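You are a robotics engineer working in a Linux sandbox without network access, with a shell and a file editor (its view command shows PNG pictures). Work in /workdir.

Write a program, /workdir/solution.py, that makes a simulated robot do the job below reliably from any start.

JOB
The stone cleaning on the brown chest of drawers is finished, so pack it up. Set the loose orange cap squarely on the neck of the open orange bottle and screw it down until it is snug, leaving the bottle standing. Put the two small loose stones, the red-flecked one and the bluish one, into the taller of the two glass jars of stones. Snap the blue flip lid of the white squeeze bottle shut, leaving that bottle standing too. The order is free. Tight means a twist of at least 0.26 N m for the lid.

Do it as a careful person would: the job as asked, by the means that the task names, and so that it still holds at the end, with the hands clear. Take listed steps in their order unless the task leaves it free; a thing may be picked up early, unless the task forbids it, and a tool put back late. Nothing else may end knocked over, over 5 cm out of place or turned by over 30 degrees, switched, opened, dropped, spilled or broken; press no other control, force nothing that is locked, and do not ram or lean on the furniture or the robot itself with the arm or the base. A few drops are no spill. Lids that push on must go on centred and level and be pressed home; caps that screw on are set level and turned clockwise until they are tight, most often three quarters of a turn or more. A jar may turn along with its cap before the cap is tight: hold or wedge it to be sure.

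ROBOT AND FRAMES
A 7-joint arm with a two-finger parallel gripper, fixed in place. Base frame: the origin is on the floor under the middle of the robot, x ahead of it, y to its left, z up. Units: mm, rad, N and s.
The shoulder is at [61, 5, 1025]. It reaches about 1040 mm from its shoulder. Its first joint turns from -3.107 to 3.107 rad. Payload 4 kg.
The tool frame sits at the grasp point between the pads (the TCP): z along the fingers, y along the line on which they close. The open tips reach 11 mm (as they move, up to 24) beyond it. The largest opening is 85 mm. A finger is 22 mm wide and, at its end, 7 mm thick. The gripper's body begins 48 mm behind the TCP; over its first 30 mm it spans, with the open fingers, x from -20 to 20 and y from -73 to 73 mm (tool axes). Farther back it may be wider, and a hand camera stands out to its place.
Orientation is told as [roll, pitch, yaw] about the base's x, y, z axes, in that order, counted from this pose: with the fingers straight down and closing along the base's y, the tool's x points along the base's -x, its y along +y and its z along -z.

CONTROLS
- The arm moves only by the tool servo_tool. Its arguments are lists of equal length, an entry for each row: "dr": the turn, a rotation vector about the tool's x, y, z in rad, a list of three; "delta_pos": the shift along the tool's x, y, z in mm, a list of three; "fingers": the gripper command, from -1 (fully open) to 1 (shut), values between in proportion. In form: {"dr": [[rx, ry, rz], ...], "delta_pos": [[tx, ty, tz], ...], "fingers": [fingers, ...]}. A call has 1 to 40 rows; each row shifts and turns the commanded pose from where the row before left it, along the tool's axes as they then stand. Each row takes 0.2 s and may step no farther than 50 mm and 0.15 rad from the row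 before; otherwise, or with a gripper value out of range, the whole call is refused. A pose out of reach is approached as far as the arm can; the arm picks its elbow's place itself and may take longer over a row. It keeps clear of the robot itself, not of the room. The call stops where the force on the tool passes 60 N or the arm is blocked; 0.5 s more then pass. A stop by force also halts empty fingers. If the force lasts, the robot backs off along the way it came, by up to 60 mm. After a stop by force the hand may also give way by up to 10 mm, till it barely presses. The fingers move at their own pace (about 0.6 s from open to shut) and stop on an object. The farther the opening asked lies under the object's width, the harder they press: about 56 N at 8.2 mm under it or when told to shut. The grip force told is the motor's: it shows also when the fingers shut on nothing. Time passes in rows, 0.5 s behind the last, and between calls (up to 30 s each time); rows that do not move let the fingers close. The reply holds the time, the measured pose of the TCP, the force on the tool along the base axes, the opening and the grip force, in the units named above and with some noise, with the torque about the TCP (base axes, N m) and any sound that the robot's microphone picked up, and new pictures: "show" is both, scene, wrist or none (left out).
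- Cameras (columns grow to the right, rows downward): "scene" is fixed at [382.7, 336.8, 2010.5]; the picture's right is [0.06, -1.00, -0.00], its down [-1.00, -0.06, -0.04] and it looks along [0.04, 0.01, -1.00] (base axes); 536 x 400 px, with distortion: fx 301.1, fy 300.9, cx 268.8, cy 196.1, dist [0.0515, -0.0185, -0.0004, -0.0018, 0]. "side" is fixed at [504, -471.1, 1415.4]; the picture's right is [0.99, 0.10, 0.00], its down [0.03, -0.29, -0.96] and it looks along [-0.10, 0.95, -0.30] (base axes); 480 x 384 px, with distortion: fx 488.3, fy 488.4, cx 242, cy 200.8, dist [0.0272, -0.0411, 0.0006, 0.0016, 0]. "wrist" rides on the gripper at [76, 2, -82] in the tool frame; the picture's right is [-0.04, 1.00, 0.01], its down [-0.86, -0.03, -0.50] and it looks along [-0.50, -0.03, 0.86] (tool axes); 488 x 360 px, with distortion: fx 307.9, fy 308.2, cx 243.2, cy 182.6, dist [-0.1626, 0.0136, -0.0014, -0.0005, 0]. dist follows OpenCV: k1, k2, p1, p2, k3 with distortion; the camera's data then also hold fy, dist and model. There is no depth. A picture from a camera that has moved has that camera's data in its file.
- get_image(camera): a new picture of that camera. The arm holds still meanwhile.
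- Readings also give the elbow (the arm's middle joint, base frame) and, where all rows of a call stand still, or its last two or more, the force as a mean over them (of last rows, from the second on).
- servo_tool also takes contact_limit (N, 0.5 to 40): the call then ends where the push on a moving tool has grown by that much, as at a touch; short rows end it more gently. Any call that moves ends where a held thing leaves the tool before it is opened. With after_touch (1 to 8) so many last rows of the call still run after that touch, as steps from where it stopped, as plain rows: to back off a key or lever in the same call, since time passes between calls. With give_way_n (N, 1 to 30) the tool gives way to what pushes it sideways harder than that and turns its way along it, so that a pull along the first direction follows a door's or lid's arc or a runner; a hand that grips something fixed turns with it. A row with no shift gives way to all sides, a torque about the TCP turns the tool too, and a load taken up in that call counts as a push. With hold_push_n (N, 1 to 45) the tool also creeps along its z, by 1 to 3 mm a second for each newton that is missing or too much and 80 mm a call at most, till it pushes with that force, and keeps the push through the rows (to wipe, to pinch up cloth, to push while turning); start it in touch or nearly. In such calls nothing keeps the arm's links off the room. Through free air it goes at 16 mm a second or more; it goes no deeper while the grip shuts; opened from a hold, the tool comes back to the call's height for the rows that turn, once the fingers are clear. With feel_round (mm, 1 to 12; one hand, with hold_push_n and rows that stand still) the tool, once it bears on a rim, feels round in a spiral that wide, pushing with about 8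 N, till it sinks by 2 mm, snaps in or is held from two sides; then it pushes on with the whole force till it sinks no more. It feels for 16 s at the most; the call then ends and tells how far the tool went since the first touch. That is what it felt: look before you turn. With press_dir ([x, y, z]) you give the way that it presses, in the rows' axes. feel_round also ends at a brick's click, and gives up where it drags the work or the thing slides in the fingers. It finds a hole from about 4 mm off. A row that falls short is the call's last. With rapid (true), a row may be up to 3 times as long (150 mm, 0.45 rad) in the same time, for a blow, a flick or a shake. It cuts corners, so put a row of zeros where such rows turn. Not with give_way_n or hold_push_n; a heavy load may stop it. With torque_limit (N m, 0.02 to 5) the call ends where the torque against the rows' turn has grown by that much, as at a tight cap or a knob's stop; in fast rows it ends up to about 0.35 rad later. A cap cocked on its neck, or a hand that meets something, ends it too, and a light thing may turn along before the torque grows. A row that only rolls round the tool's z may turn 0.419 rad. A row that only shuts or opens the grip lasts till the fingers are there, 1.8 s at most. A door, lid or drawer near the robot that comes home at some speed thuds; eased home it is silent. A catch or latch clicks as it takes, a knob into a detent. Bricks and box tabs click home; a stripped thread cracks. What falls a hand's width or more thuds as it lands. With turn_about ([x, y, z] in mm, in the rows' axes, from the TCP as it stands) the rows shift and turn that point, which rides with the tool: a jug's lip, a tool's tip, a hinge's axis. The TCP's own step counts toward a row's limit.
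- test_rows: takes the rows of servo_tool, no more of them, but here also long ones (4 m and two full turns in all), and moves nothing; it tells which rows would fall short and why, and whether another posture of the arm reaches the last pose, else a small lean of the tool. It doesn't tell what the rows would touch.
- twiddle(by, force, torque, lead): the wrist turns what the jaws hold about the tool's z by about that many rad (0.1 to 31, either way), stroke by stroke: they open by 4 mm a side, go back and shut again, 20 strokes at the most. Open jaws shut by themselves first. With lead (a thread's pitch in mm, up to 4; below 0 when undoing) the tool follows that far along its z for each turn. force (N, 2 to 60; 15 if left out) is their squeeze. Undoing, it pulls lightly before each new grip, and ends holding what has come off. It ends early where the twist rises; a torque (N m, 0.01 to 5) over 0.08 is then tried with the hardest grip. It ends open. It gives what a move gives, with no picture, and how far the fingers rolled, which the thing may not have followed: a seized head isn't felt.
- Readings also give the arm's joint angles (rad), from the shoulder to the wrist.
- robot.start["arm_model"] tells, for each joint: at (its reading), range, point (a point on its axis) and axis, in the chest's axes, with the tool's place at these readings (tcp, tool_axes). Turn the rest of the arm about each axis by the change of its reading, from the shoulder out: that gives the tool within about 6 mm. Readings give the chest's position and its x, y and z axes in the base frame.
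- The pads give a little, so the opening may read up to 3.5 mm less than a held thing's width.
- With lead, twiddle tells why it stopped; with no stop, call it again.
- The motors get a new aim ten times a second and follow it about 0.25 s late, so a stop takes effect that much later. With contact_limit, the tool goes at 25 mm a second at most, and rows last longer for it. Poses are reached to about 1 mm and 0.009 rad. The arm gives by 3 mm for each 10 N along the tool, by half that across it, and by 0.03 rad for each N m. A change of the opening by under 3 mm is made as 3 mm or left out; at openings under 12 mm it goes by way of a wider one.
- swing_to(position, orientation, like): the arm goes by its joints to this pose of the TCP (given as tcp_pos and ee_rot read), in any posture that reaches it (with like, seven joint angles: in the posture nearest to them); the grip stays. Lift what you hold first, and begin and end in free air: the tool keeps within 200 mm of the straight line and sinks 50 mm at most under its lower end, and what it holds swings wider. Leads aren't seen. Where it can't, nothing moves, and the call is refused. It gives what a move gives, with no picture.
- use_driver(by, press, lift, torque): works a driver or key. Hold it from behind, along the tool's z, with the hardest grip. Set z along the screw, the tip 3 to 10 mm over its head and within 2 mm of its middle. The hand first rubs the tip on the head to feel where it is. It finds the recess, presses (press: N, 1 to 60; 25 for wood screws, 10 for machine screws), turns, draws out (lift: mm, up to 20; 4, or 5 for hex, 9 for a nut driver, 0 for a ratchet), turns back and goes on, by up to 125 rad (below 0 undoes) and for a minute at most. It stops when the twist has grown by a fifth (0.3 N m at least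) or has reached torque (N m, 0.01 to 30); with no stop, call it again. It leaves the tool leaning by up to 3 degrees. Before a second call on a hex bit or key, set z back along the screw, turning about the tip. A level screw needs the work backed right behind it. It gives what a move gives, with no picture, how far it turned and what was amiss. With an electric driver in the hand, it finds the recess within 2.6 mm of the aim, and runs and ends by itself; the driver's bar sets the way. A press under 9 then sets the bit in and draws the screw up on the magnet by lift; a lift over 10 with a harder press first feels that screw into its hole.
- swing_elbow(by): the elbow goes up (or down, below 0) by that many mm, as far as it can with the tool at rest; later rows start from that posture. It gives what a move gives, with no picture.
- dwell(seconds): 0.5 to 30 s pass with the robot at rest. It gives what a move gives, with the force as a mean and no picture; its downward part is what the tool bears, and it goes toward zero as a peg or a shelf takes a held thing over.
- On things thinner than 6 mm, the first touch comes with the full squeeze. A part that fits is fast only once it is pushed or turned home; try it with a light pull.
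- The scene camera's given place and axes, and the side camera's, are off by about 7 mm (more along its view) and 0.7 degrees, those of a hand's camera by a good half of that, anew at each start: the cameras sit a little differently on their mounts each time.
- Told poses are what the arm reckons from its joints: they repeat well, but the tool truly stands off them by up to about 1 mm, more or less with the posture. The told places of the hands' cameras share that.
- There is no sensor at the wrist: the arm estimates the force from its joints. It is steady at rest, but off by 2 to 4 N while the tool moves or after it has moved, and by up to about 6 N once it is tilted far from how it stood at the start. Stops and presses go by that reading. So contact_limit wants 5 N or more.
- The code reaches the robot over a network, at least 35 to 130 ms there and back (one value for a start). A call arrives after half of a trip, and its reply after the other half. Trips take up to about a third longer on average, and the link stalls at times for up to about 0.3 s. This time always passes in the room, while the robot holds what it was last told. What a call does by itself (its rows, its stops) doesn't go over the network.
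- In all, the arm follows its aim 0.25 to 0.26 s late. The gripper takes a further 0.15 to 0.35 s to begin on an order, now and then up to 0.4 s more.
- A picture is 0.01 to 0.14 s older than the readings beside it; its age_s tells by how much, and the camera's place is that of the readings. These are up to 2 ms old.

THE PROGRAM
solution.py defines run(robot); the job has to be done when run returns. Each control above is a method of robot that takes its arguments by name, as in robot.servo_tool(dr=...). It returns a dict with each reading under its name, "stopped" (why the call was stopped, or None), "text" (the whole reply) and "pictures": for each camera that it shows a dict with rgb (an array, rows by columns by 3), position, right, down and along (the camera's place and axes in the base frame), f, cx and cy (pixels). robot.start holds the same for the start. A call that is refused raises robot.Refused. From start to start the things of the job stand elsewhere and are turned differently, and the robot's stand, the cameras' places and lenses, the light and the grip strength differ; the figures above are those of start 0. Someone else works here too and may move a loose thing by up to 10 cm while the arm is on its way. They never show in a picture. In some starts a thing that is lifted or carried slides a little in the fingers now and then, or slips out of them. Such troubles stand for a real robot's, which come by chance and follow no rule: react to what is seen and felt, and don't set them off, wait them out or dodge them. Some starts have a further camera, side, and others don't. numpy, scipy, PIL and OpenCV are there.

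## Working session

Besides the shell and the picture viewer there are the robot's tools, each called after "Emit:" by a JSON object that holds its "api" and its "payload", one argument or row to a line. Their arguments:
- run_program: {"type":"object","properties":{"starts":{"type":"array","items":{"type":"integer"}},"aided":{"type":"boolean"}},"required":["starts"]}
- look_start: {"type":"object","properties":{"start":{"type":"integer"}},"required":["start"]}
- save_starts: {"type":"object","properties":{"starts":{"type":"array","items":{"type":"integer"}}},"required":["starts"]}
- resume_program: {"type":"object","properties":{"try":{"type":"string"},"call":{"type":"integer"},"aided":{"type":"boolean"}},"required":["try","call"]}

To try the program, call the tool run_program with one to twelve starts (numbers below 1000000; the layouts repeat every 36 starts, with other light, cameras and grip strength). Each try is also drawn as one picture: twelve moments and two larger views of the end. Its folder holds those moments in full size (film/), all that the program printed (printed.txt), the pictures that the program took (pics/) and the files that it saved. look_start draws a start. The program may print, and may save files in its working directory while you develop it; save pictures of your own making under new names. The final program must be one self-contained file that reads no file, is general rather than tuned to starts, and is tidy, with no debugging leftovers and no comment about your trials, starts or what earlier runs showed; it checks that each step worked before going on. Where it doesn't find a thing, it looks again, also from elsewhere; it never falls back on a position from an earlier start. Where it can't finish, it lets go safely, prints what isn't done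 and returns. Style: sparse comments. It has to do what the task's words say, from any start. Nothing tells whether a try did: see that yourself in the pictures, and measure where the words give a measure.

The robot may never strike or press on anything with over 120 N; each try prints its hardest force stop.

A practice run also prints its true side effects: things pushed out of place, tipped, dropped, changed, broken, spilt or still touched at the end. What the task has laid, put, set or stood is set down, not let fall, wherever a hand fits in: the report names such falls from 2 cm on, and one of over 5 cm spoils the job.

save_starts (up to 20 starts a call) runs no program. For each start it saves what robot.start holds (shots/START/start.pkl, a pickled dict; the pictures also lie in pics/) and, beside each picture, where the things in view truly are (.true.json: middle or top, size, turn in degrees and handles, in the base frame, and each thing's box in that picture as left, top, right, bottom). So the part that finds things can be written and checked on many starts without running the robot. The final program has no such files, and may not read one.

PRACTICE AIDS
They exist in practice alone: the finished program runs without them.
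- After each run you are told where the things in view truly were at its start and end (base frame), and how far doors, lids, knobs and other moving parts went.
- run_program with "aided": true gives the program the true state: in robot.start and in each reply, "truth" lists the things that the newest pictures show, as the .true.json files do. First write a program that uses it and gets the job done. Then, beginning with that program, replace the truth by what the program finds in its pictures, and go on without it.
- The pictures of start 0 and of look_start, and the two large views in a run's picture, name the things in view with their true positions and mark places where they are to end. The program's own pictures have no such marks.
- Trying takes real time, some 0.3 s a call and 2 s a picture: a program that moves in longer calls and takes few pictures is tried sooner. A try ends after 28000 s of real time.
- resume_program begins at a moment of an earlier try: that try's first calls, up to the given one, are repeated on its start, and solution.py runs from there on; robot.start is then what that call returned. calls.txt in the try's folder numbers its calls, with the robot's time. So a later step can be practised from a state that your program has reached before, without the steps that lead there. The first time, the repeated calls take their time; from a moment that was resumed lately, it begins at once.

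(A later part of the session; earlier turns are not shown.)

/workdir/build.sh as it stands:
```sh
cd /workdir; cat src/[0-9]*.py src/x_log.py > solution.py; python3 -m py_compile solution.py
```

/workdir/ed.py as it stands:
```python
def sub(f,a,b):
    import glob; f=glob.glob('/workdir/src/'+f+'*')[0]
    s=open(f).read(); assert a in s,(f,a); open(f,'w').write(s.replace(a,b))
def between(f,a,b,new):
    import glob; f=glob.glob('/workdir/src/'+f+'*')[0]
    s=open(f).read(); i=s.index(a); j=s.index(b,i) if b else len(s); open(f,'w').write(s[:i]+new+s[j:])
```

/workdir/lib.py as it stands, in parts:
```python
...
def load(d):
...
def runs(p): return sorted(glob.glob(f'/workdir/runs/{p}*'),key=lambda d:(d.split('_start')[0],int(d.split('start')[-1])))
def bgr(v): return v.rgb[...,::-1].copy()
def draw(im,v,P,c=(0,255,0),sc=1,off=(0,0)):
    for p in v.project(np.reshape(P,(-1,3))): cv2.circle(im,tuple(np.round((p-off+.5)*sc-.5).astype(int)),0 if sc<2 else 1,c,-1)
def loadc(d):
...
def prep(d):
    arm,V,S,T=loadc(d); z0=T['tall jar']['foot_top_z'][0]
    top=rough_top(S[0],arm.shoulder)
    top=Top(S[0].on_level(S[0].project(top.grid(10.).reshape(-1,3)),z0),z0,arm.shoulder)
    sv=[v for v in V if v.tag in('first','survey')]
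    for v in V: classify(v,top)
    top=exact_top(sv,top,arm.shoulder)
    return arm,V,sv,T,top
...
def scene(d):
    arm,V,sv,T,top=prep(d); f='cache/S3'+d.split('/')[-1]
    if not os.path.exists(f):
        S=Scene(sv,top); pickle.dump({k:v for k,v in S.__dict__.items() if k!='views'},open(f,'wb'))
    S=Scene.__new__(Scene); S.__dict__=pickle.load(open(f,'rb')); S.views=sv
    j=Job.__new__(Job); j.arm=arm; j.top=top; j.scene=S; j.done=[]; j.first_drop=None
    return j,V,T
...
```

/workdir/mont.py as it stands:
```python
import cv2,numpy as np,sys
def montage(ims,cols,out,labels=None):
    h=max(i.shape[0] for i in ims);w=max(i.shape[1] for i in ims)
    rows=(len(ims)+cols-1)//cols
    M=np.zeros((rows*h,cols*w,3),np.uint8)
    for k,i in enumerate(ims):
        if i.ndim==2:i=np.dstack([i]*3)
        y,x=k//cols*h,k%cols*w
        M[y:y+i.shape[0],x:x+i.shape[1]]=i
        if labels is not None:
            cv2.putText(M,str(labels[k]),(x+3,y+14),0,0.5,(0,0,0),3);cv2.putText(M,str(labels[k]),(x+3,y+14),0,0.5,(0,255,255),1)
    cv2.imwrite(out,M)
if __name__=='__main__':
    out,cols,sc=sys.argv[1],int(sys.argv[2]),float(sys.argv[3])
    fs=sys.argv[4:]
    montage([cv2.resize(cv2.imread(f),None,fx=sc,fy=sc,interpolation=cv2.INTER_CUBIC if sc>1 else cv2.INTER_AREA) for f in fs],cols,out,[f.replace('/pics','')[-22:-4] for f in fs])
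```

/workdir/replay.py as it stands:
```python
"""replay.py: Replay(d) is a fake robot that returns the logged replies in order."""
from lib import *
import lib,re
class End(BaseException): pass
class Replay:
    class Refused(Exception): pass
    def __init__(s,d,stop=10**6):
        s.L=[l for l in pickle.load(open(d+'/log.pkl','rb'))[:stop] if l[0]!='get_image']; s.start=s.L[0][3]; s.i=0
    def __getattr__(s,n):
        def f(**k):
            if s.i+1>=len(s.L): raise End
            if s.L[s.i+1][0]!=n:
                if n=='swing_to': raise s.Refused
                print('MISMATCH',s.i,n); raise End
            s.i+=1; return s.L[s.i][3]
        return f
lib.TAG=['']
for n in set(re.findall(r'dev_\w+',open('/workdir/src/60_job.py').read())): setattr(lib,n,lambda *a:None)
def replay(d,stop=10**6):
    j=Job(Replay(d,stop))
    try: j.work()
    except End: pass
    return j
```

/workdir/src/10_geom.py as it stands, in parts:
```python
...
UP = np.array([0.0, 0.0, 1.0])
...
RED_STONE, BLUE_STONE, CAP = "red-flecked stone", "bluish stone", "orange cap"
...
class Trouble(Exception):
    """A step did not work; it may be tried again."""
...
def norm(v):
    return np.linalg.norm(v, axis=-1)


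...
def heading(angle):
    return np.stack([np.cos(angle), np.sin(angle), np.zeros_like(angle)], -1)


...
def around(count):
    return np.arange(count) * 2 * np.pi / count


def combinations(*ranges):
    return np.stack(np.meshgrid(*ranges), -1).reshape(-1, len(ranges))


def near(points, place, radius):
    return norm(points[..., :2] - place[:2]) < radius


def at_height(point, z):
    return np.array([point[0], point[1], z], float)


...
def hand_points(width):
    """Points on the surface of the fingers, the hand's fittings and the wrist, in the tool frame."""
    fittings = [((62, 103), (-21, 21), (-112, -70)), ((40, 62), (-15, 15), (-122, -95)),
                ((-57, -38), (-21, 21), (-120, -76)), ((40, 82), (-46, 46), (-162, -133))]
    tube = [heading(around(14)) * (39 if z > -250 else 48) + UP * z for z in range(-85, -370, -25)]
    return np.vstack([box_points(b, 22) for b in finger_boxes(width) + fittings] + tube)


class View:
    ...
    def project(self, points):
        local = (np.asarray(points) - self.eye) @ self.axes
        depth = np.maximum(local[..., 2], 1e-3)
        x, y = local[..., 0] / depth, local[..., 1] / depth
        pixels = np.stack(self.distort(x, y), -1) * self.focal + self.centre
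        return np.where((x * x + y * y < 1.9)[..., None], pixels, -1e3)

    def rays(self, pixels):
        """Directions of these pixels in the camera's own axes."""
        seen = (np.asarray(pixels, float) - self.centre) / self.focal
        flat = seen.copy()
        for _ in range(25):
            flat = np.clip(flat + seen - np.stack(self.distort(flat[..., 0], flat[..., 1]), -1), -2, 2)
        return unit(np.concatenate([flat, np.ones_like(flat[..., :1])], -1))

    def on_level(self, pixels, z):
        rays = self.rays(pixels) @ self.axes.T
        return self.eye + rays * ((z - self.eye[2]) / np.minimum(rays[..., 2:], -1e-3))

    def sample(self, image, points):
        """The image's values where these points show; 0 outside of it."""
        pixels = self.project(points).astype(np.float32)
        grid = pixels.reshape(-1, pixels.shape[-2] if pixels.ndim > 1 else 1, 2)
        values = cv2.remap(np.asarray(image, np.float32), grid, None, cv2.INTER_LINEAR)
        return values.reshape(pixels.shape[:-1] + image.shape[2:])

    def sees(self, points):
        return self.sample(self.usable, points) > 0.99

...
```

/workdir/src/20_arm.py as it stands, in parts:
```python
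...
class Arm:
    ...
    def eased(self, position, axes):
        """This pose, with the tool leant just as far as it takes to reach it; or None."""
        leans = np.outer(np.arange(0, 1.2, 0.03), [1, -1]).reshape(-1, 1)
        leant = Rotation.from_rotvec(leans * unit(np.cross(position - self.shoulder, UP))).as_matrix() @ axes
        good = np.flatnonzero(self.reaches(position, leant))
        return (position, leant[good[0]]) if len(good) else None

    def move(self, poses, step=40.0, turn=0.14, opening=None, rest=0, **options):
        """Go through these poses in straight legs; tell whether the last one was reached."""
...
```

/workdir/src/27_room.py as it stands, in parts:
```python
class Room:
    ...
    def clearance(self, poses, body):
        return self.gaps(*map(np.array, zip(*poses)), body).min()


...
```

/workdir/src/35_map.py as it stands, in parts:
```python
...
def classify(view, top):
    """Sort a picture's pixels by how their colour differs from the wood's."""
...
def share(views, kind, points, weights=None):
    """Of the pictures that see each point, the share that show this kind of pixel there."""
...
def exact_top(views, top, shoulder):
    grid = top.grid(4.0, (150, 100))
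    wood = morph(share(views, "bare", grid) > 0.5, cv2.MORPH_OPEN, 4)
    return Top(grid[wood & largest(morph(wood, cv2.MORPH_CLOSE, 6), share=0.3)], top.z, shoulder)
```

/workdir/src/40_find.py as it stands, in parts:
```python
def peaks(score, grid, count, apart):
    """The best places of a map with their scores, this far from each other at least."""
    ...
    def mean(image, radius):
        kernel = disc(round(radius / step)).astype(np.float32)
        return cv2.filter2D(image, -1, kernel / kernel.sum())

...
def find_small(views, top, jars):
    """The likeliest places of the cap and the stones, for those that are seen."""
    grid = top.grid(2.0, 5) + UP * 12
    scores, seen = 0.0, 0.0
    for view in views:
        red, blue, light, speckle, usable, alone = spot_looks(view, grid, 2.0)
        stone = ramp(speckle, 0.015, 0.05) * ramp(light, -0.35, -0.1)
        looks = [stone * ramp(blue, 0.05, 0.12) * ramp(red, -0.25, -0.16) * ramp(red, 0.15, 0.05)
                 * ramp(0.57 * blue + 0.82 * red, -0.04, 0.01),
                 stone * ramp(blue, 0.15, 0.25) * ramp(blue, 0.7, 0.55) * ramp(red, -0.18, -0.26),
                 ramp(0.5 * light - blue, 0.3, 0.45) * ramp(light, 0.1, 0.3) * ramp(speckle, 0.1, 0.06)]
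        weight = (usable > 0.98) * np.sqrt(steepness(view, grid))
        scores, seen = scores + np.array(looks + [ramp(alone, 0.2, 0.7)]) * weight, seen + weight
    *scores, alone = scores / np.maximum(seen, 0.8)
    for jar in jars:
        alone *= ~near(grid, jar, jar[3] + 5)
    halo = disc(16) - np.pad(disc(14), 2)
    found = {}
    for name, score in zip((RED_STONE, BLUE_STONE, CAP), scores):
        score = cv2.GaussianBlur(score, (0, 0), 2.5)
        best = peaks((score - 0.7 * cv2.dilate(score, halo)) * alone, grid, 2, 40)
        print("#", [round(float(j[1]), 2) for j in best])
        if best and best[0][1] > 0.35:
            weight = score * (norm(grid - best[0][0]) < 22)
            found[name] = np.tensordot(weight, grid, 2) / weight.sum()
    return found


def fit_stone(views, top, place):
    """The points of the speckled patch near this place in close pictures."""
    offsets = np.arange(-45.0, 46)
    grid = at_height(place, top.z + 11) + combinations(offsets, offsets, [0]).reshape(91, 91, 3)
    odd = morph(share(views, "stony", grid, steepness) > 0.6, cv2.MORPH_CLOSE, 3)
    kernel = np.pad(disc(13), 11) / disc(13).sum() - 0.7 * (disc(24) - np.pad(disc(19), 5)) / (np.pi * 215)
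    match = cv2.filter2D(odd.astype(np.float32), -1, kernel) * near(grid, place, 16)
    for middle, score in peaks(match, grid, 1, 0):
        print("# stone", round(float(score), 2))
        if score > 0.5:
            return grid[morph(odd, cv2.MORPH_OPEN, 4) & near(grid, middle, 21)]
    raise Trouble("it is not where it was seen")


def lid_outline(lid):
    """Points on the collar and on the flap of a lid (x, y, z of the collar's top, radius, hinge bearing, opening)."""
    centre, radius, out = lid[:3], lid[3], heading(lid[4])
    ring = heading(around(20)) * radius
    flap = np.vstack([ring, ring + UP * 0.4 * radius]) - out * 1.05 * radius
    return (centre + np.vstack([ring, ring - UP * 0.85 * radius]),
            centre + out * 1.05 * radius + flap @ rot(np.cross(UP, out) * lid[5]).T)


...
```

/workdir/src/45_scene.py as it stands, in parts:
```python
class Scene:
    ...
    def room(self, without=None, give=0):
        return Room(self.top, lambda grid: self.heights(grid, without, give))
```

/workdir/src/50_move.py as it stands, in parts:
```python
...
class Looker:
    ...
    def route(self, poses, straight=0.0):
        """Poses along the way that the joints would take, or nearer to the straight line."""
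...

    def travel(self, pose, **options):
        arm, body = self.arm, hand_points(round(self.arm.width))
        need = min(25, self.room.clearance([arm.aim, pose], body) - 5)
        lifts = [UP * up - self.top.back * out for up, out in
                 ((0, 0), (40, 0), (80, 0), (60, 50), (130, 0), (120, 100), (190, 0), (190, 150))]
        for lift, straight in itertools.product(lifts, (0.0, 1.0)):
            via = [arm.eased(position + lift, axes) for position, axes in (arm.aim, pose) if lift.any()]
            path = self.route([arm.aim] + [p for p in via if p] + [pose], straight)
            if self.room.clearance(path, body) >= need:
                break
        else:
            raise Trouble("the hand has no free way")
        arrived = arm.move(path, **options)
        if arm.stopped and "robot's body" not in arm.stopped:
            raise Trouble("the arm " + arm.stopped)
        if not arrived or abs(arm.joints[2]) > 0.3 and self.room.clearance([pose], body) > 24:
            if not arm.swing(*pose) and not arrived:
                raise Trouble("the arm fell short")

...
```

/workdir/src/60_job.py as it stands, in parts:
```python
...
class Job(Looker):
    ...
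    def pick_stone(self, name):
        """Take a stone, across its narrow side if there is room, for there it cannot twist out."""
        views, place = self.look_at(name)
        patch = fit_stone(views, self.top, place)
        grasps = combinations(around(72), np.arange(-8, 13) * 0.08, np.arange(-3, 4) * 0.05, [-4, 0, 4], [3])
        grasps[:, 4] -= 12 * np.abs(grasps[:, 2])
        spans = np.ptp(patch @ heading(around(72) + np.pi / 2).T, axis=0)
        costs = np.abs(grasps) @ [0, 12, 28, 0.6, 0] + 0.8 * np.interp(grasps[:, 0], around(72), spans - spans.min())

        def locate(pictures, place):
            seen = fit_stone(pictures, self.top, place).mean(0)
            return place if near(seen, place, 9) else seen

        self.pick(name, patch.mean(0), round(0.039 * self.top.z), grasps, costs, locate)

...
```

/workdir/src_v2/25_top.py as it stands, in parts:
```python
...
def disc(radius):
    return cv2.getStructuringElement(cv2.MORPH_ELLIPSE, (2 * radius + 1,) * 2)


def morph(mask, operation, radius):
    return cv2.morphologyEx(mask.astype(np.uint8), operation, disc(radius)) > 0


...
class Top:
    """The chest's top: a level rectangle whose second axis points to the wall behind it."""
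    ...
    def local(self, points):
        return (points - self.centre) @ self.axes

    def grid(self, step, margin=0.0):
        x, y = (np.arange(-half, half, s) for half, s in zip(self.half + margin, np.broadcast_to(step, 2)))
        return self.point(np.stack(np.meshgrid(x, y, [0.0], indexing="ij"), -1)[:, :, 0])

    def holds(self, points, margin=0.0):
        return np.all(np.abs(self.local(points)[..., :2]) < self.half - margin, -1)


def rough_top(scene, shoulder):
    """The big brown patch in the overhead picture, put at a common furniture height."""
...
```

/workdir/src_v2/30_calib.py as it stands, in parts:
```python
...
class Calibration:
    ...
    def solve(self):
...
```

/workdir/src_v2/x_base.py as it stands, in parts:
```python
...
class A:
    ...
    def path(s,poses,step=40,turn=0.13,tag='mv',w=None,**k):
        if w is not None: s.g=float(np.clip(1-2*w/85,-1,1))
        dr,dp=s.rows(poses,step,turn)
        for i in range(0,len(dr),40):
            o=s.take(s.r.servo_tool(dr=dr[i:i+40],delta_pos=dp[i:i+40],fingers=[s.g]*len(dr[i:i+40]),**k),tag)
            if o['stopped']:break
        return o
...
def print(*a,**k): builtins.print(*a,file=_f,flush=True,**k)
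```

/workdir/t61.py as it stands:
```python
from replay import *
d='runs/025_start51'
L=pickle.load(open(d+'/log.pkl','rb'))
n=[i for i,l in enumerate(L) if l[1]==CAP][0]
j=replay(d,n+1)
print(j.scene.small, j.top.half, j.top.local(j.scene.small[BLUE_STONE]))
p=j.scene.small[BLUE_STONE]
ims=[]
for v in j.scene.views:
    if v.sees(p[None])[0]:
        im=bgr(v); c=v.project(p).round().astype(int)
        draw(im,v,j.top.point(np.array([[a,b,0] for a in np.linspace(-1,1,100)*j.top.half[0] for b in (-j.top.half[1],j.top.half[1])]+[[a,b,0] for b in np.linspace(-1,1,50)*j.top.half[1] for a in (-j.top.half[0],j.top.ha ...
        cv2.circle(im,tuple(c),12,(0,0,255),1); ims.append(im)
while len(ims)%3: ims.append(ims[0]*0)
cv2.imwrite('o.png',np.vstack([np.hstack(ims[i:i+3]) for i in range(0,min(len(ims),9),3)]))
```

View /workdir/o.png

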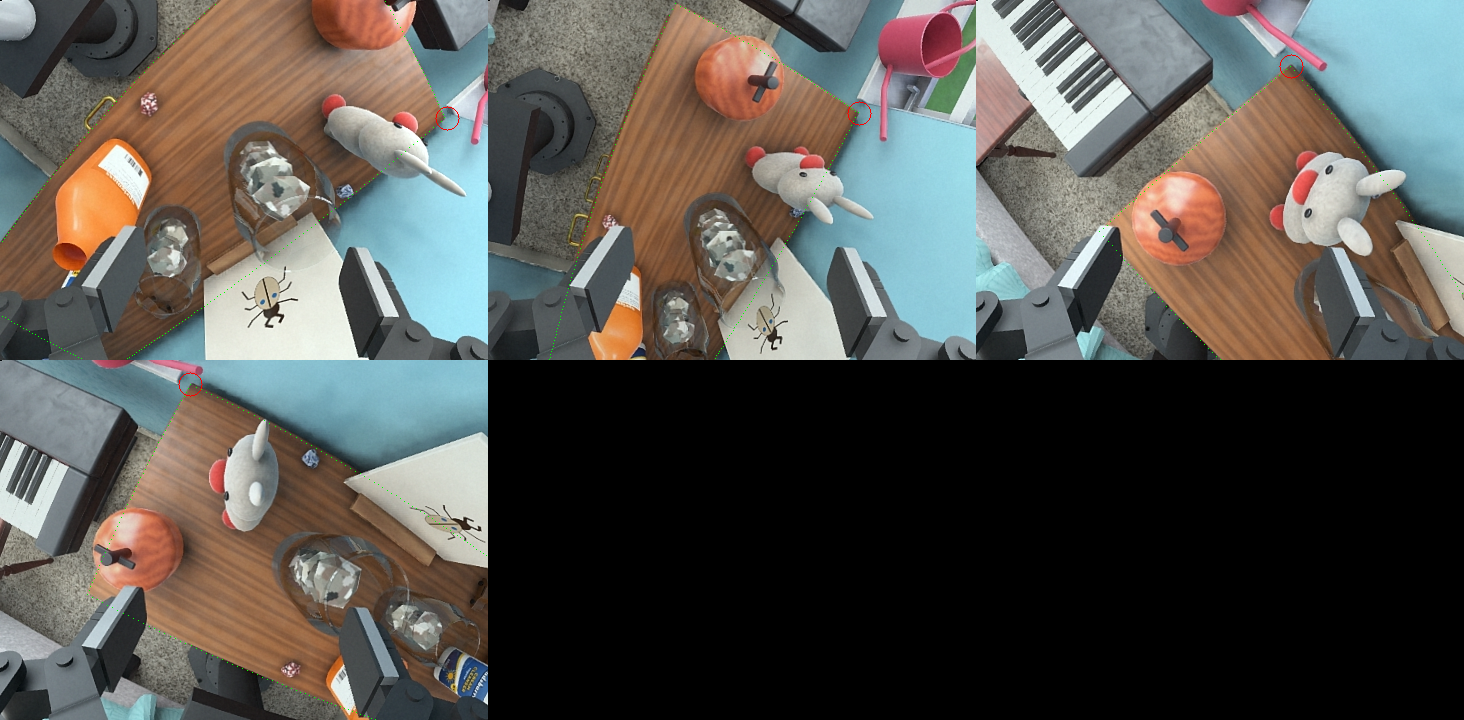

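```bash
cd /workdir; cat >> t61.py <<'E'
vs=[v for v in j.scene.views if v.sees(p[None])[0]]
px=[(477,172),(883-488,139),(1324-976,66),(200,371-360)]
A=np.zeros((3,3));b=np.zeros(3)
for v,q in zip(vs,px):
    r=v.axes@v.rays(np.array(q,float)); M=np.eye(3)-np.outer(r,r); A+=M; b+=M@v.eye
x=np.linalg.solve(A,b); print('spout',x,j.top.local(x),[ (v.project(x)-q).round() for v,q in zip(vs,px)])
E
python3 t61.py | tail -1
cat > t62.py <<'E'
from lib import *
import io,contextlib
for d in runs('010')+runs('011'):
    with contextlib.redirect_stdout(io.StringIO()):
        arm,V,sv,T,top=prep(d)
    print(d[-8:],top.half.round(),[ (top.local(np.array(T[n]['centre']))[:2].round(), int((top.half-np.abs(top.local(np.array(T[n]['centre']))[:2])).min())) for n in ('jasper stone','sodalite stone','lid')])
E
python3 t62.py
```

```text
spout [ 784.1  408.3 1020.9] [-487.9  194.7  145.4] [array([  1., -23.]), array([4., 8.]), array([10.,  2.]), array([ 5., -4.])]
0_start1 [476. 194.] [(array([-266., -154.]), 40), (array([-328., -139.]), 54), (array([ 103., -133.]), 60)]
0_start2 [540. 222.] [(array([-276.,  -49.]), 173), (array([-237., -148.]), 73), (array([  23., -153.]), 69)]
0_start3 [460. 189.] [(array([-455., -144.]), 4), (array([-234., -136.]), 52), (array([  93., -106.]), 83)]
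0_start4 [506. 221.] [(array([-188.,  -99.]), 121), (array([-308.,  -21.]), 197), (array([ -21., -112.]), 108)]
0_start7 [470. 190.] [(array([-244.,  -77.]), 113), (array([-304., -119.]), 70), (array([ 117., -116.]), 74)]
0_start8 [483. 196.] [(array([-308.,  -71.]), 124), (array([-187., -160.]), 35), (array([  23., -133.]), 63)]
_start11 [491. 199.] [(array([ -84., -137.]), 62), (array([-297.,  -41.]), 158), (array([  20., -117.]), 82)]
_start13 [457. 195.] [(array([-287., -104.]), 90), (array([-241.,  122.]), 72), (array([119., -83.]), 111)]
_start15 [547. 221.] [(array([-129., -181.]), 39), (array([-281.,  193.]), 28), (array([ 79., -90.]), 130)]
_start16 [522. 212.] [(array([-226., -174.]), 37), (array([-118., -125.]), 86), (array([ 82., -85.]), 126)]
_start18 [472. 190.] [(array([-268., -100.]), 89), (array([-139., -106.]), 84), (array([  56., -150.]), 40)]
_start19 [526. 214.] [(array([-316.,  -74.]), 139), (array([-254., -132.]), 82), (array([  99., -137.]), 76)]
1_start0 [533. 215.] [(array([-381., -147.]), 67), (array([-274., -100.]), 114), (array([  23., -139.]), 75)]
1_start5 [481. 195.] [(array([-294., -166.]), 29), (array([-333.,  -14.]), 148), (array([  41., -152.]), 43)]
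1_start6 [478. 194.] [(array([-218., -103.]), 90), (array([-331.,  -22.]), 146), (array([  36., -124.]), 70)]
1_start9 [479. 194.] [(array([-73., -81.]), 112), (array([-276.,  -37.]), 156), (array([  35., -145.]), 48)]
_start10 [476. 193.] [(array([-191., -162.]), 31), (array([-191., -111.]), 82), (array([ 128., -110.]), 83)]
_start12 [483. 195.] [(array([-188., -127.]), 67), (array([-123.,  -60.]), 135), (array([ 117., -112.]), 82)]
_start14 [470. 190.] [(array([-260., -153.]), 37), (array([-228., -103.]), 86), (array([  92., -107.]), 83)]
_start17 [486. 196.] [(array([-158., -146.]), 49), (array([-427., -160.]), 35), (array([ 129., -129.]), 67)]
_start38 [541. 218.] [(array([-275.,  -51.]), 166), (array([-236., -152.]), 66), (array([  24., -157.]), 61)]
_start40 [542. 220.] [(array([-152., -102.]), 117), (array([-272.,  -25.]), 195), (array([  15., -115.]), 105)]
_start49 [480. 192.] [(array([-312., -107.]), 85), (array([-266.,  120.]), 72), (array([ 94., -86.]), 106)]
_start51 [544. 221.] [(array([-132., -179.]), 41), (array([-284.,  195.]), 25), (array([ 76., -88.]), 132)]
```

```bash
cd /workdir; cat ed.py; cat t49.py; cat t57.py; ls runs | tr '\n' ' '; du -sh runs cache
```

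```text
def sub(f,a,b):
    import glob; f=glob.glob('/workdir/src/'+f+'*')[0]
    s=open(f).read(); assert a in s,(f,a); open(f,'w').write(s.replace(a,b))
def between(f,a,b,new):
    import glob; f=glob.glob('/workdir/src/'+f+'*')[0]
    s=open(f).read(); i=s.index(a); j=s.index(b,i) if b else len(s); open(f,'w').write(s[:i]+new+s[j:])
from lib import *
def surveys(d):
    arm,V,S,T=loadc(d); z0=T['tall jar']['foot_top_z'][0]; top=rough_top(S[0],arm.shoulder)
    top=Top(S[0].on_level(S[0].project(top.grid(10.).reshape(-1,3)),z0),z0,arm.shoulder)
    for v in V: classify(v,top)
    top=exact_top(V[1:16],top,arm.shoulder)
    return arm,V,top
if __name__=='__main__':
  for d in ('021_start9','021_start13'):
    arm,V,top=surveys('/workdir/runs/'+d); W=[v for v in V if v.tag==BLUE_STONE and v.width>80]
    for i in range(0,len(W)-12,13)[:4]:
        vs=W[i+2:i+13]; b=vs[-1].T['cleaner bottle']; m=find_bottle(vs,top,True)
        print(d,m[:3]-at_height(b['centre'],b['foot_top_z'][1]-15),np.degrees(bottle_yaw(vs,top,m,np.arange(-.2,3.4,.05))).round(),b['yaw'])
from lib import *
import lib
f='cache/stones.pkl'
if not os.path.exists(f):
    D=[]
    for d in sum([runs(a) for a in ('017','018','019','020','021','022','023')],[]):
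        try: arm,V,T,top=loadt(d)
        except Exception as e: continue
        for n,tn in ((RED_STONE,'jasper stone'),(BLUE_STONE,'sodalite stone')):
            R=[v for v in V if v.tag==n][:3]
            if len(R)<2 or tn not in R[1].T or R[1].T[tn]['centre'][2]>top.z+30: continue
            t=R[1].T[tn]
            for v in R: v.T=None
            D.append((d[14:],n,top,R[:2],t))
            if len(R)>2 and 30<R[2].width<62: D.append((d[14:],n,top,R[2:],t))
    pickle.dump(D,open(f,'wb'))
D=pickle.load(open(f,'rb')); S=[]
lib.print=lambda *a:S.append(a[1])
res={}
for d,n,top,vs,t in D:
    for v in vs: classify(v,top)
    c=np.array(t['centre']); S.clear()
    try:
        p=fit_stone(vs,top,c); e=norm((p.mean(0)-c)[:2]); sp=np.ptp(p@heading(around(72)).T,axis=0); nar=(np.degrees(around(72)[sp.argmin()])-t['yaw'])%180
    except Trouble: e=9; nar=-1
    res.setdefault((n,len(vs)),[]).append((S[0] if S else 0,round(float(e),1),d,int(nar)))
for k,r in res.items():
    print(k,len(r),'score',[(x[0],x[2]) for x in sorted(r)[:3]],'err mean %.2f'%np.mean([x[1] for x in r]),[(x[1],x[2]) for x in sorted(r,key=lambda x:-x[1])[:3]]); print('  narrow',np.histogram([x[3] for x in r],np.arange(0,181,15))[0])
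002_start0 003_start5 004_start5 005_start5 006_start0 006_start4 007_start0 007_start4 010_start1 010_start11 010_start13 010_start15 010_start16 010_start18 010_start19 010_start2 010_start3 010_start4 010_start7 010_start8 011_start0 011_start10 011_start12 011_start14 011_start17 011_start38 011_start40 011_start49 011_start5 011_start51 011_start6 011_start9 012_start5 013_start10 014_start10 014_start3 015_start2 015_start5 016_start10 016_start5 017_start0 017_start1 017_start14 017_start16 017_start19 017_start2 017_start7 017_start8 018_start1 018_start11 018_start17 018_start3 018_start8 019_start1 019_start11 019_start3600 019_start3610 019_start3614 019_start3619 020_start1 020_start11 020_start3600 020_start3614 020_start3619 021_start1 021_start13 021_start15 021_start3 021_start4 021_start6 021_start9 022_start13 022_start4 022_start6 022_start9 023_start12 023_start18 023_start2 023_start40 023_start5 023_start9 024_start108010 024_start360011 024_start50408 024_start720016 024_start7207 024_start76 024_start900017 025_start37 025_start39 025_start42 025_start45 025_start51 025_start900017 4.6G	runs
805M	cache
```

```bash
cd /workdir; cat > sv.py <<'E'
from lib import *
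import lib,io,contextlib
def survey_of(d):
    f='/workdir/cache/SV'+d.split('/')[-1]
    if not os.path.exists(f):
        arm,V,S,T=loadc(d)
        if 'tall jar' not in T: pickle.dump(None,open(f,'wb')); return None
        z0=T['tall jar']['foot_top_z'][0]; top=rough_top(S[0],arm.shoulder)
        top=Top(S[0].on_level(S[0].project(top.grid(10.).reshape(-1,3)),z0),z0,arm.shoulder)
        sv=[v for v in V[1:] if v.tag in ('','first','survey')]
        T=sv[-1].T
        for v in sv: v.T=None
        raw=pickle.dumps(sv)
        for v in sv: classify(v,top)
        top=exact_top(sv,top,arm.shoulder)
        pickle.dump((pickle.loads(raw),top,T),open(f,'wb'))
    r=pickle.load(open(f,'rb'))
    if r:
        for v in r[0]: classify(v,r[1])
    return r
def uniq():
    D={}
    for d in runs('010')+runs('011')+runs('019')+runs('02')+runs('03'): D[int(d.split('start')[-1])]=d
    return [D[k] for k in sorted(D)]
E
cat > t63.py <<'E'
from sv import *
S=[]; lib.print=lambda *a:S.append(a[1])
for d in uniq():
    r=survey_of(d)
    if not r: continue
    sv,top,T=r; S.clear()
    jars=[np.r_[T[n]['centre'],T[n]['size'][0]/2] for n in ('tall jar','short jar')]
    f=find_small(sv,top,jars)
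    print(d[14:],*[(s,int(norm((f[n]-T[t]['centre'])[:2])) if n in f else None) for s,n,t in zip(S,(RED_STONE,BLUE_STONE,CAP),('jasper stone','sodalite stone','lid'))])
E
time python3 t63.py
```

```text
011_start0 ([0.76, 0.1], 1) ([0.96, 0.2], 1) ([0.93, 0.19], 2)
021_start1 ([0.96, 0.17], 3) ([0.95, 0.26], 2) ([0.97, 0.09], 0)
023_start2 ([0.76, 0.22], 1) ([0.61, 0.23], 2) ([0.94, 0.19], 3)
021_start3 ([0.74, 0.16], 3) ([0.92, 0.21], 0) ([0.86, 0.11], 2)
022_start4 ([0.83, 0.12], 0) ([0.75, 0.21], 1) ([0.96, 0.1], 4)
023_start5 ([0.93, 0.21], 1) ([0.9, 0.27], 2) ([0.93, 0.12], 2)
022_start6 ([0.95, 0.13], 1) ([0.93, 0.34], 2) ([0.86, 0.13], 4)
010_start7 ([0.79, 0.2], 4) ([0.52, 0.21], 1) ([0.92, 0.08], 3)
010_start8 ([0.93, 0.22], 1) ([0.69, 0.17], 1) ([0.89, 0.2], 1)
023_start9 ([0.8, 0.23], 2) ([0.61, 0.24], 1) ([0.9, 0.1], 6)
011_start10 ([0.9, 0.09], 1) ([0.8, 0.1], 0) ([0.96, 0.12], 1)
020_start11 ([0.95, 0.13], 1) ([0.9, 0.23], 1) ([0.95, 0.1], 3)
023_start12 ([0.75, 0.08], 1) ([0.72, 0.11], 2) ([0.88, 0.09], 2)
022_start13 ([0.93, 0.19], 0) ([0.78, 0.21], 1) ([0.93, 0.19], 2)
011_start14 ([0.93, 0.06], 0) ([0.83, 0.13], 1) ([0.91, 0.13], 2)
021_start15 ([0.7, 0.15], 2) ([0.57, 0.4], 3) ([0.81, 0.1], 2)
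010_start16 ([0.76, 0.14], 3) ([0.53, 0.21], 3) ([0.78, 0.12], 2)
011_start17 ([0.69, 0.17], 2) ([0.83, 0.11], 3) ([0.95, 0.14], 2)
023_start18 ([0.93, 0.2], 1) ([0.77, 0.32], 1) ([0.5, 0.2], 2)
010_start19 ([0.9, 0.24], 1) ([0.93, 0.21], 1) ([0.9, 0.06], 5)
025_start37 ([0.96, 0.25], 1) ([0.93, 0.2], 2) ([0.96, 0.07], 1)
011_start38 ([0.74, 0.14], 1) ([0.7, 0.16], 2) ([0.9, 0.14], 6)
025_start39 ([0.8, 0.1], 6) ([0.87, 0.23], 0) ([0.95, 0.1], 1)
023_start40 ([0.92, 0.09], 2) ([0.61, 0.17], 3) ([0.94, 0.18], 4)
025_start42 ([0.94, 0.18], 0) ([0.91, 0.27], 1) ([0.9, 0.07], 2)
025_start45 ([0.85, 0.14], 2) ([0.73, 0.32], 0) ([0.9, 0.07], 5)
011_start49 ([0.94, 0.13], 2) ([0.77, 0.2], 0) ([0.86, 0.17], 1)
025_start51 ([0.75, 0.18], 1) ([0.61, 0.55], 255) ([0.59, 0.06], 1)
020_start3600 ([0.86, 0.22], 1) ([0.91, 0.29], 2) ([0.92, 0.18], 1)
019_start3610 ([0.75, 0.25], 2) ([0.7, 0.22], 1) ([0.91, 0.11], 1)
020_start3614 ([0.94, 0.1], 2) ([0.84, 0.19], 2) ([0.94, 0.11], 0)
020_start3619 ([0.61, 0.12], 2) ([0.53, 0.21], 3) ([0.89, 0.05], 3)
025_start900017 ([0.78, 0.28], 4) ([0.94, 0.25], 2) ([0.92, 0.08], 5)
real	1m26.739s
user	1m56.283s
sys	0m2.446s
```

```bash
cd /workdir; grep -n "grid = top.grid(2.0" src/40_find.py; grep -n "need = min" src/50_move.py
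python3 - <<'E'
from ed import *
sub('40','grid = top.grid(2.0, 5) + UP * 12','grid = top.grid(2.0, 35) + UP * 12')
sub('40','''    *scores, alone = scores / np.maximum(seen, 0.8)
''','''    *scores, alone = scores / np.maximum(seen, 0.8) * top.holds(grid, -8)
''')
E
time python3 t63.py
```

```text
180:    grid = top.grid(2.0, 5) + UP * 12
27:        need = min(25, self.room.clearance([arm.aim, pose], body) - 5)
011_start0 ([0.76, 0.1], 1) ([0.96, 0.12], 1) ([0.93, 0.19], 2)
021_start1 ([0.96, 0.17], 3) ([0.95, 0.17], 2) ([0.97, 0.09], 0)
023_start2 ([0.76, 0.22], 1) ([0.61, 0.16], 2) ([0.94, 0.19], 3)
021_start3 ([0.71, 0.16], 5) ([0.92, 0.21], 0) ([0.86, 0.11], 2)
022_start4 ([0.83, 0.12], 0) ([0.75, 0.14], 1) ([0.96, 0.1], 4)
023_start5 ([0.93, 0.21], 1) ([0.9, 0.17], 2) ([0.93, 0.1], 2)
022_start6 ([0.95, 0.13], 1) ([0.93, 0.16], 2) ([0.86, 0.13], 4)
010_start7 ([0.79, 0.2], 4) ([0.52, 0.15], 1) ([0.92, 0.08], 3)
010_start8 ([0.93, 0.22], 1) ([0.69, 0.17], 1) ([0.89, 0.2], 1)
023_start9 ([0.8, 0.23], 2) ([0.61, 0.12], 1) ([0.9, 0.1], 6)
011_start10 ([0.9, 0.09], 1) ([0.8, 0.09], 0) ([0.96, 0.12], 1)
020_start11 ([0.95, 0.13], 1) ([0.9, 0.15], 1) ([0.95, 0.1], 3)
023_start12 ([0.75, 0.08], 1) ([0.72, 0.11], 2) ([0.88, 0.09], 2)
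022_start13 ([0.93, 0.19], 0) ([0.78, 0.13], 1) ([0.93, 0.19], 2)
011_start14 ([0.93, 0.06], 0) ([0.83, 0.13], 1) ([0.91, 0.13], 2)
021_start15 ([0.7, 0.12], 2) ([0.58, 0.13], 3) ([0.81, 0.1], 2)
010_start16 ([0.76, 0.14], 3) ([0.53, 0.1], 3) ([0.78, 0.12], 2)
011_start17 ([0.69, 0.07], 2) ([0.83, 0.11], 3) ([0.95, 0.14], 2)
023_start18 ([0.93, 0.2], 1) ([0.77, 0.12], 1) ([0.5, 0.2], 2)
010_start19 ([0.9, 0.24], 1) ([0.93, 0.16], 1) ([0.9, 0.06], 5)
025_start37 ([0.96, 0.15], 1) ([0.93, 0.18], 2) ([0.96, 0.07], 1)
011_start38 ([0.74, 0.14], 1) ([0.7, 0.14], 2) ([0.9, 0.14], 6)
025_start39 ([0.76, 0.1], 6) ([0.87, 0.23], 0) ([0.95, 0.1], 1)
023_start40 ([0.92, 0.09], 2) ([0.61, 0.17], 3) ([0.94, 0.18], 4)
025_start42 ([0.94, 0.18], 0) ([0.91, 0.18], 1) ([0.9, 0.08], 2)
025_start45 ([0.85, 0.14], 2) ([0.73, 0.21], 0) ([0.9, 0.07], 5)
011_start49 ([0.94, 0.13], 2) ([0.77, 0.15], 0) ([0.86, 0.17], 1)
025_start51 ([0.75, 0.18], 1) ([0.54, 0.13], 2) ([0.59, 0.06], 1)
020_start3600 ([0.86, 0.22], 1) ([0.91, 0.13], 2) ([0.92, 0.18], 1)
019_start3610 ([0.73, 0.21], 2) ([0.7, 0.1], 1) ([0.91, 0.11], 1)
020_start3614 ([0.94, 0.1], 2) ([0.84, 0.13], 2) ([0.94, 0.1], 0)
020_start3619 ([0.61, 0.12], 2) ([0.53, 0.21], 3) ([0.89, 0.05], 3)
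025_start900017 ([0.78, 0.28], 4) ([0.94, 0.21], 2) ([0.92, 0.08], 5)
real	0m34.549s
user	0m32.914s
sys	0m1.002s
```

```bash
cd /workdir; python3 - <<'E'
from ed import *
sub('40','''    *scores, alone = scores / np.maximum(seen, 0.8) * top.holds(grid, -8)
''','''    *scores, alone = scores / np.maximum(seen, 0.8)
    alone *= top.holds(grid, -8)
''')
between('50','    def travel(self','        if arm.stopped and "robot','''    def travel(self, pose, **options):
        """Go through free air to a pose; from among things, straight up first."""
        arm, body = self.arm, hand_points(round(self.arm.width))
        climb = [arm.aim] + [arm.eased(arm.aim[0] + UP * up, arm.aim[1]) for up in range(20, 200, 20)]
        start = next((p for p in climb if p and self.room.clearance([p], body) > 15), arm.aim)
        need = np.clip(self.room.clearance([start, pose], body) - 5, 2, 25)
        lifts = [UP * up - self.top.back * out for up, out in
                 ((0, 0), (40, 0), (80, 0), (60, 50), (130, 0), (120, 100), (190, 0), (190, 150))]
        for lift, straight in itertools.product(lifts, (0.0, 1.0)):
            via = [arm.eased(position + lift, axes) for position, axes in (start, pose) if lift.any()]
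            path = self.route([start] + [p for p in via if p] + [pose], straight)
            if self.room.clearance(path, body) >= need:
                break
        else:
            raise Trouble("the hand has no free way")
        arrived = arm.move([start] + path, **options)
''')
E
grep -B3 "no longer" runs/02[345]*/out.txt | cut -c1-150
```

```text
runs/024_start360011/out.txt-# give 0
runs/024_start360011/out.txt-# stone 0.79
runs/024_start360011/out.txt-# offset [ 5.25 -4.58  0.  ]
runs/024_start360011/out.txt:red-flecked stone: the red-flecked stone is no longer where it was seen
--
runs/024_start900017/out.txt-# give 0
runs/024_start900017/out.txt-# stone 0.54
runs/024_start900017/out.txt-# offset [  3.43 -13.64   0.  ]
runs/024_start900017/out.txt:bluish stone: the bluish stone is no longer where it was seen
--
runs/025_start39/out.txt-# give 0
runs/025_start39/out.txt-# stone 0.67
runs/025_start39/out.txt-# offset [8.93 2.64 0.  ]
runs/025_start39/out.txt:red-flecked stone: the red-flecked stone is no longer where it was seen
--
runs/025_start42/out.txt-# give 1
runs/025_start42/out.txt-# stone 0.52
runs/025_start42/out.txt-# offset [  4.01 -14.37   0.  ]
runs/025_start42/out.txt:bluish stone: the bluish stone is no longer where it was seen
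--
runs/025_start900017/out.txt-# give 0
runs/025_start900017/out.txt-# stone 0.51
runs/025_start900017/out.txt-# offset [  4.08 -14.07   0.  ]
runs/025_start900017/out.txt:bluish stone: the bluish stone is no longer where it was seen
```

```bash
cd /workdir; rm cache/stones.pkl; sed -i "s/'022','023')/'022','023','025')/" t57.py; time python3 t57.py
```

```text
('red-flecked stone', 2) 47 score [(0.0, '021_start6'), (0.11, '021_start4'), (0.92, '019_start11')] err mean 1.25 [(9.0, '021_start4'), (9.0, '021_start6'), (2.0, '019_start11')]
  narrow [ 0  0  0  0  0  0 32 12  1  0  0  0]
('red-flecked stone', 1) 42 score [(0.66, '021_start3'), (0.67, '025_start39'), (0.73, '021_start1')] err mean 1.77 [(9.1, '025_start39'), (3.5, '021_start3'), (3.4, '025_start900017')]
  narrow [ 0  1  3  2  2  0  7 23  1  1  2  0]
('bluish stone', 2) 47 score [(0.0, '023_start12'), (0, '025_start51'), (0.2, '021_start4')] err mean 1.96 [(9.0, '021_start4'), (9.0, '023_start12'), (9.0, '025_start51')]
  narrow [ 0  0  0  0  4  2  1  3 34  0  0  0]
('bluish stone', 1) 43 score [(0.44, '025_start42'), (0.57, '025_start900017'), (0.63, '018_start17')] err mean 2.37 [(14.1, '025_start900017'), (11.7, '018_start17'), (9.0, '025_start42')]
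  narrow [ 0  2  2  3  5  1  4  4 16  3  2  0]
real	0m21.602s
user	0m18.308s
sys	0m2.936s
```

```bash
cd /workdir; cat > t64.py <<'E'
from lib import *
D=pickle.load(open('cache/stones.pkl','rb')); ims=[]
for d,n,top,vs,t in D:
    if len(vs)==1 and (d,n[:3]) in (('025_start39','red'),('025_start42','blu'),('025_start900017','blu'),('018_start17','blu')):
        v=vs[0]; classify(v,top); im=bgr(v); draw(im,v,np.array(t['centre'])+heading(around(40))*20)
        ims.append(np.vstack([im,np.dstack([v.stony*v.usable*255]*3).astype(np.uint8)]))
cv2.imwrite('o.png',np.hstack(ims))
E
python3 t64.py
```

```text
(no output)
```

View /workdir/o.png

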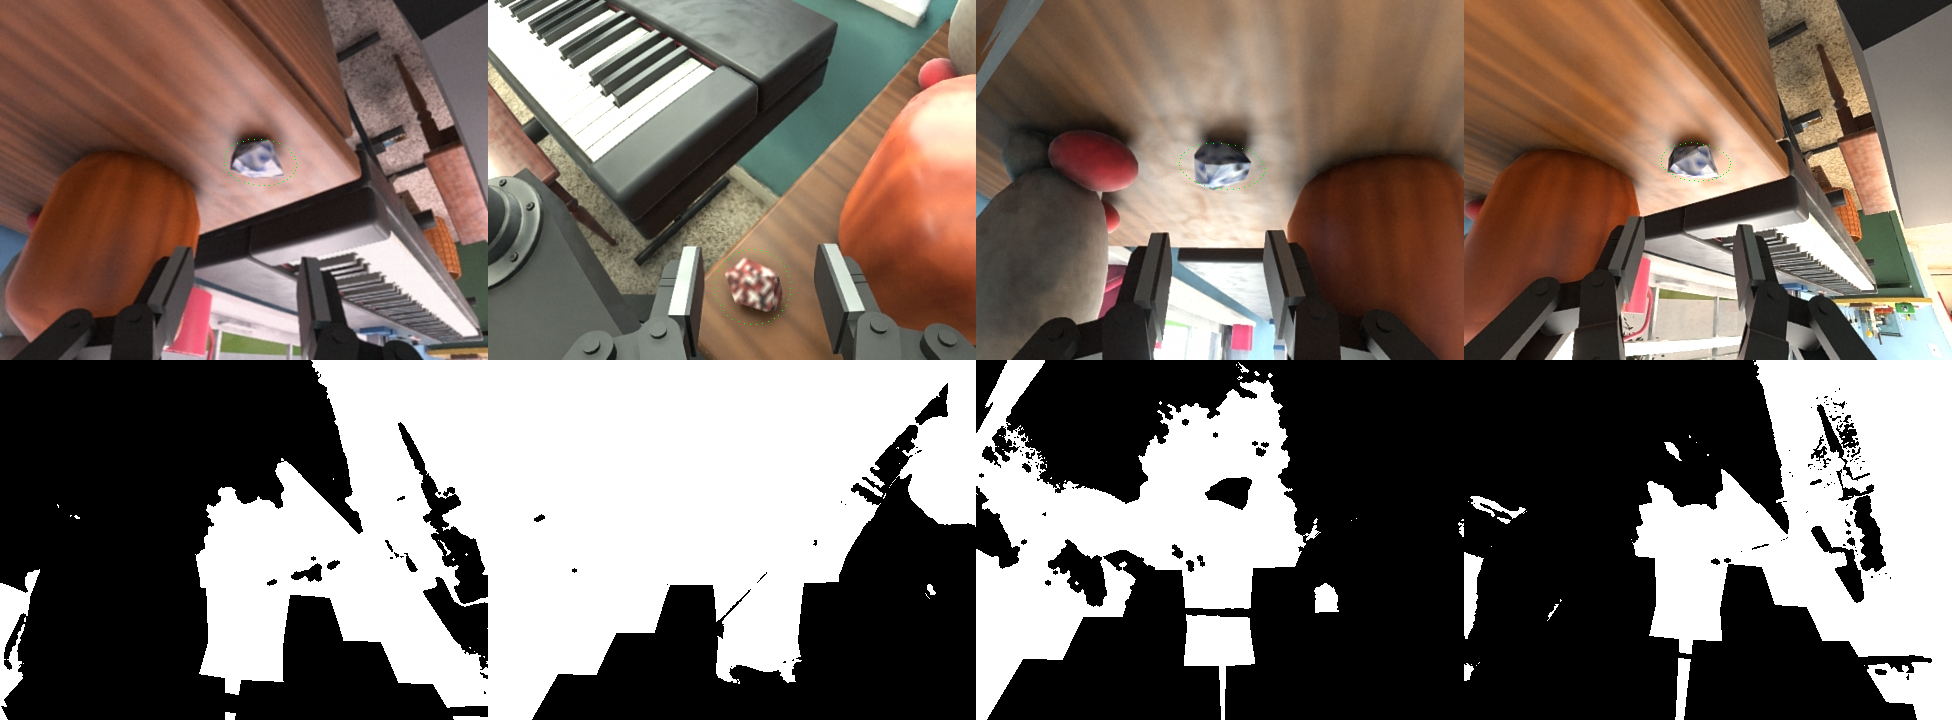

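```bash
cd /workdir; cat > t65.py <<'E'
from lib import *
D=pickle.load(open('cache/stones.pkl','rb'))
def speck(view,place):
    offsets=np.arange(-45.,46)
    grid=place+combinations(offsets,offsets,[0]).reshape(91,91,3)
    light=view.sample(view.tint[...,2],grid)
    sp=np.abs(cv2.GaussianBlur(light,(0,0),.7)-cv2.GaussianBlur(light,(0,0),3))*morph(view.sees(grid),cv2.MORPH_ERODE,2)
    sp=np.minimum(sp,.15)
    m=cv2.filter2D(sp,-1,disc(13)/disc(13).sum())
    return grid,m
P=[];N=[]
for d,n,top,vs,t in D:
    if len(vs)!=1: continue
    v=vs[0]; classify(v,top); c=at_height(t['centre'],top.z+13)
    g,m=speck(v,c); (p,s),=peaks(m*near(g,c,16),g,1,0); P.append((round(float(s),3),round(float(norm(p-c)),1),d,n[:3]))
    for r in (14,22,40):
        for a in around(6):
            q=c+heading(a)*r
            if not top.holds(q,15) or not v.sees(q[None])[0]: continue
            g,m=speck(v,q); (p,s),=peaks(m*near(g,q,16),g,1,0); N.append((r,s,norm(p-q)))
print(sorted(P)[:6]); print(sorted(P,key=lambda p:-p[1])[:8]); N=np.array(N)
for r in (14,22,40):
    M=N[N[:,0]==r]; print(r,len(M),[((M[:,1]>th)&(M[:,2]<9)).sum() for th in (.04,.05,.06)])
E
python3 t65.py
```

```text
[(0.09, 9.0, '017_start7', 'blu'), (0.091, 5.8, '019_start3619', 'blu'), (0.095, 10.0, '020_start3619', 'blu'), (0.097, 5.7, '023_start5', 'red'), (0.098, 6.4, '018_start8', 'red'), (0.098, 7.1, '017_start1', 'blu')]
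[(0.119, 15.7, '025_start42', 'blu'), (0.112, 13.9, '025_start900017', 'red'), (0.114, 13.6, '025_start900017', 'blu'), (0.113, 13.4, '018_start17', 'red'), (0.109, 13.4, '021_start15', 'blu'), (0.11, 13.0, '018_start17', 'blu'), (0.1, 11.0, '017_start2', 'blu'), (0.104, 10.8, '022_start4', 'blu')]
14 502 [np.int64(63), np.int64(63), np.int64(63)]
22 482 [np.int64(3), np.int64(3), np.int64(3)]
40 388 [np.int64(11), np.int64(8), np.int64(2)]
```

```bash
cd /workdir; cat > t65.py <<'E'
from lib import *
D=pickle.load(open('cache/stones.pkl','rb'))
def speck(view,place):
    grid=place+combinations(range(-20,21),range(-20,21),[0]).reshape(41,41,3)
    light=view.sample(view.tint[...,2],grid)
    return np.median(np.abs(cv2.GaussianBlur(light,(0,0),.7)-cv2.GaussianBlur(light,(0,0),3))[near(grid,place,12)])
P=[];N=[]
for d,n,top,vs,t in D:
    if len(vs)!=1: continue
    v=vs[0]; classify(v,top); c=at_height(t['centre'],top.z+11)
    P.append((round(float(min(speck(v,c+2*h) for h in heading(around(4)))),3),d,n[:3]))
    for r in (14,22,40):
        for a in around(6):
            q=c+heading(a)*r
            if not top.holds(q,15) or not v.sees(q[None])[0]: continue
            N.append((r,speck(v,q)))
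print(sorted(P)[:8]); N=np.array(N)
for r in (14,22,40):
    M=N[N[:,0]==r]; print(r,len(M),[int((M[:,1]>th).sum()) for th in (.03,.04,.05,.06)])
E
python3 t65.py
```

```text
[(0.058, '017_start7', 'blu'), (0.065, '020_start3619', 'blu'), (0.07, '019_start3619', 'blu'), (0.072, '017_start2', 'blu'), (0.075, '023_start2', 'blu'), (0.079, '023_start40', 'blu'), (0.08, '018_start17', 'blu'), (0.084, '018_start8', 'red')]
14 502 [475, 412, 342, 258]
22 484 [155, 50, 16, 8]
40 402 [44, 21, 12, 7]
```

```bash
cd /workdir; python3 - <<'E'
from ed import *
between('40','def fit_stone','def lid_outline','''def square_round(place, half):
    offsets = np.arange(-half, half + 1.0)
    return place + combinations(offsets, offsets, [0]).reshape(len(offsets), -1, 3)


def fit_stone(views, top, place):
    """The points of the stone-coloured patch near this place in close pictures, and how clearly it stands out."""
    grid = square_round(at_height(place, top.z + 11), 45)
    odd = morph(share(views, "stony", grid, steepness) > 0.6, cv2.MORPH_CLOSE, 3)
    kernel = np.pad(disc(13), 11) / disc(13).sum() - 0.7 * (disc(24) - np.pad(disc(19), 5)) / (np.pi * 215)
    match = cv2.filter2D(odd.astype(np.float32), -1, kernel) * near(grid, place, 16)
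    for middle, score in peaks(match, grid, 1, 0):
        patch = grid[morph(odd, cv2.MORPH_OPEN, 4) & near(grid, middle, 21)]
        if len(patch) > 250:
            return patch, score
    raise Trouble("it is not where it was seen")


def shows_speckle(view, place):
    grid = square_round(place, 20)
    light = view.sample(view.tint[..., 2], grid)
    speckle = np.abs(cv2.GaussianBlur(light, (0, 0), 0.7) - cv2.GaussianBlur(light, (0, 0), 3))
    return np.median(speckle[near(grid, place, 12)]) > 0.042


''')
sub('60','''        patch = fit_stone(views, self.top, place)
''','''        patch, score = fit_stone(views, self.top, place)
        print("# stone", score)
        if score < 0.55:
            raise Trouble("it is not where it was seen")
''')
sub('60','''            seen = fit_stone(pictures, self.top, place).mean(0)
            return place if near(seen, place, 9) else seen
''','''            seen, score = fit_stone(pictures, self.top, place)
            if not shows_speckle(pictures[0], place) or score > 0.82 and not near(seen.mean(0), place, 9):
                raise Trouble("it is not where it was seen")
            return place
''')
E
sh build.sh; python3 -c "import solution"; rm -f out.txt; cat out.sh
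```

```text
# out.sh [run prefix] : compact out.txt of the last batch
cd /workdir; p=${1:-$(ls runs | tail -1 | cut -c1-3)}; for d in runs/$p*; do echo "== $d"; sed 's/array//g; s/np.float[0-9]*//g; s/  */ /g; s/\.0\b//g; s/, /,/g; s/\[ /[/g; s/ \]/]/g; s/\(\.[0-9][0-9]\)[0-9]*/\1/g' $d/out.txt | tr -d "'()" | cut -c1-220; done
```

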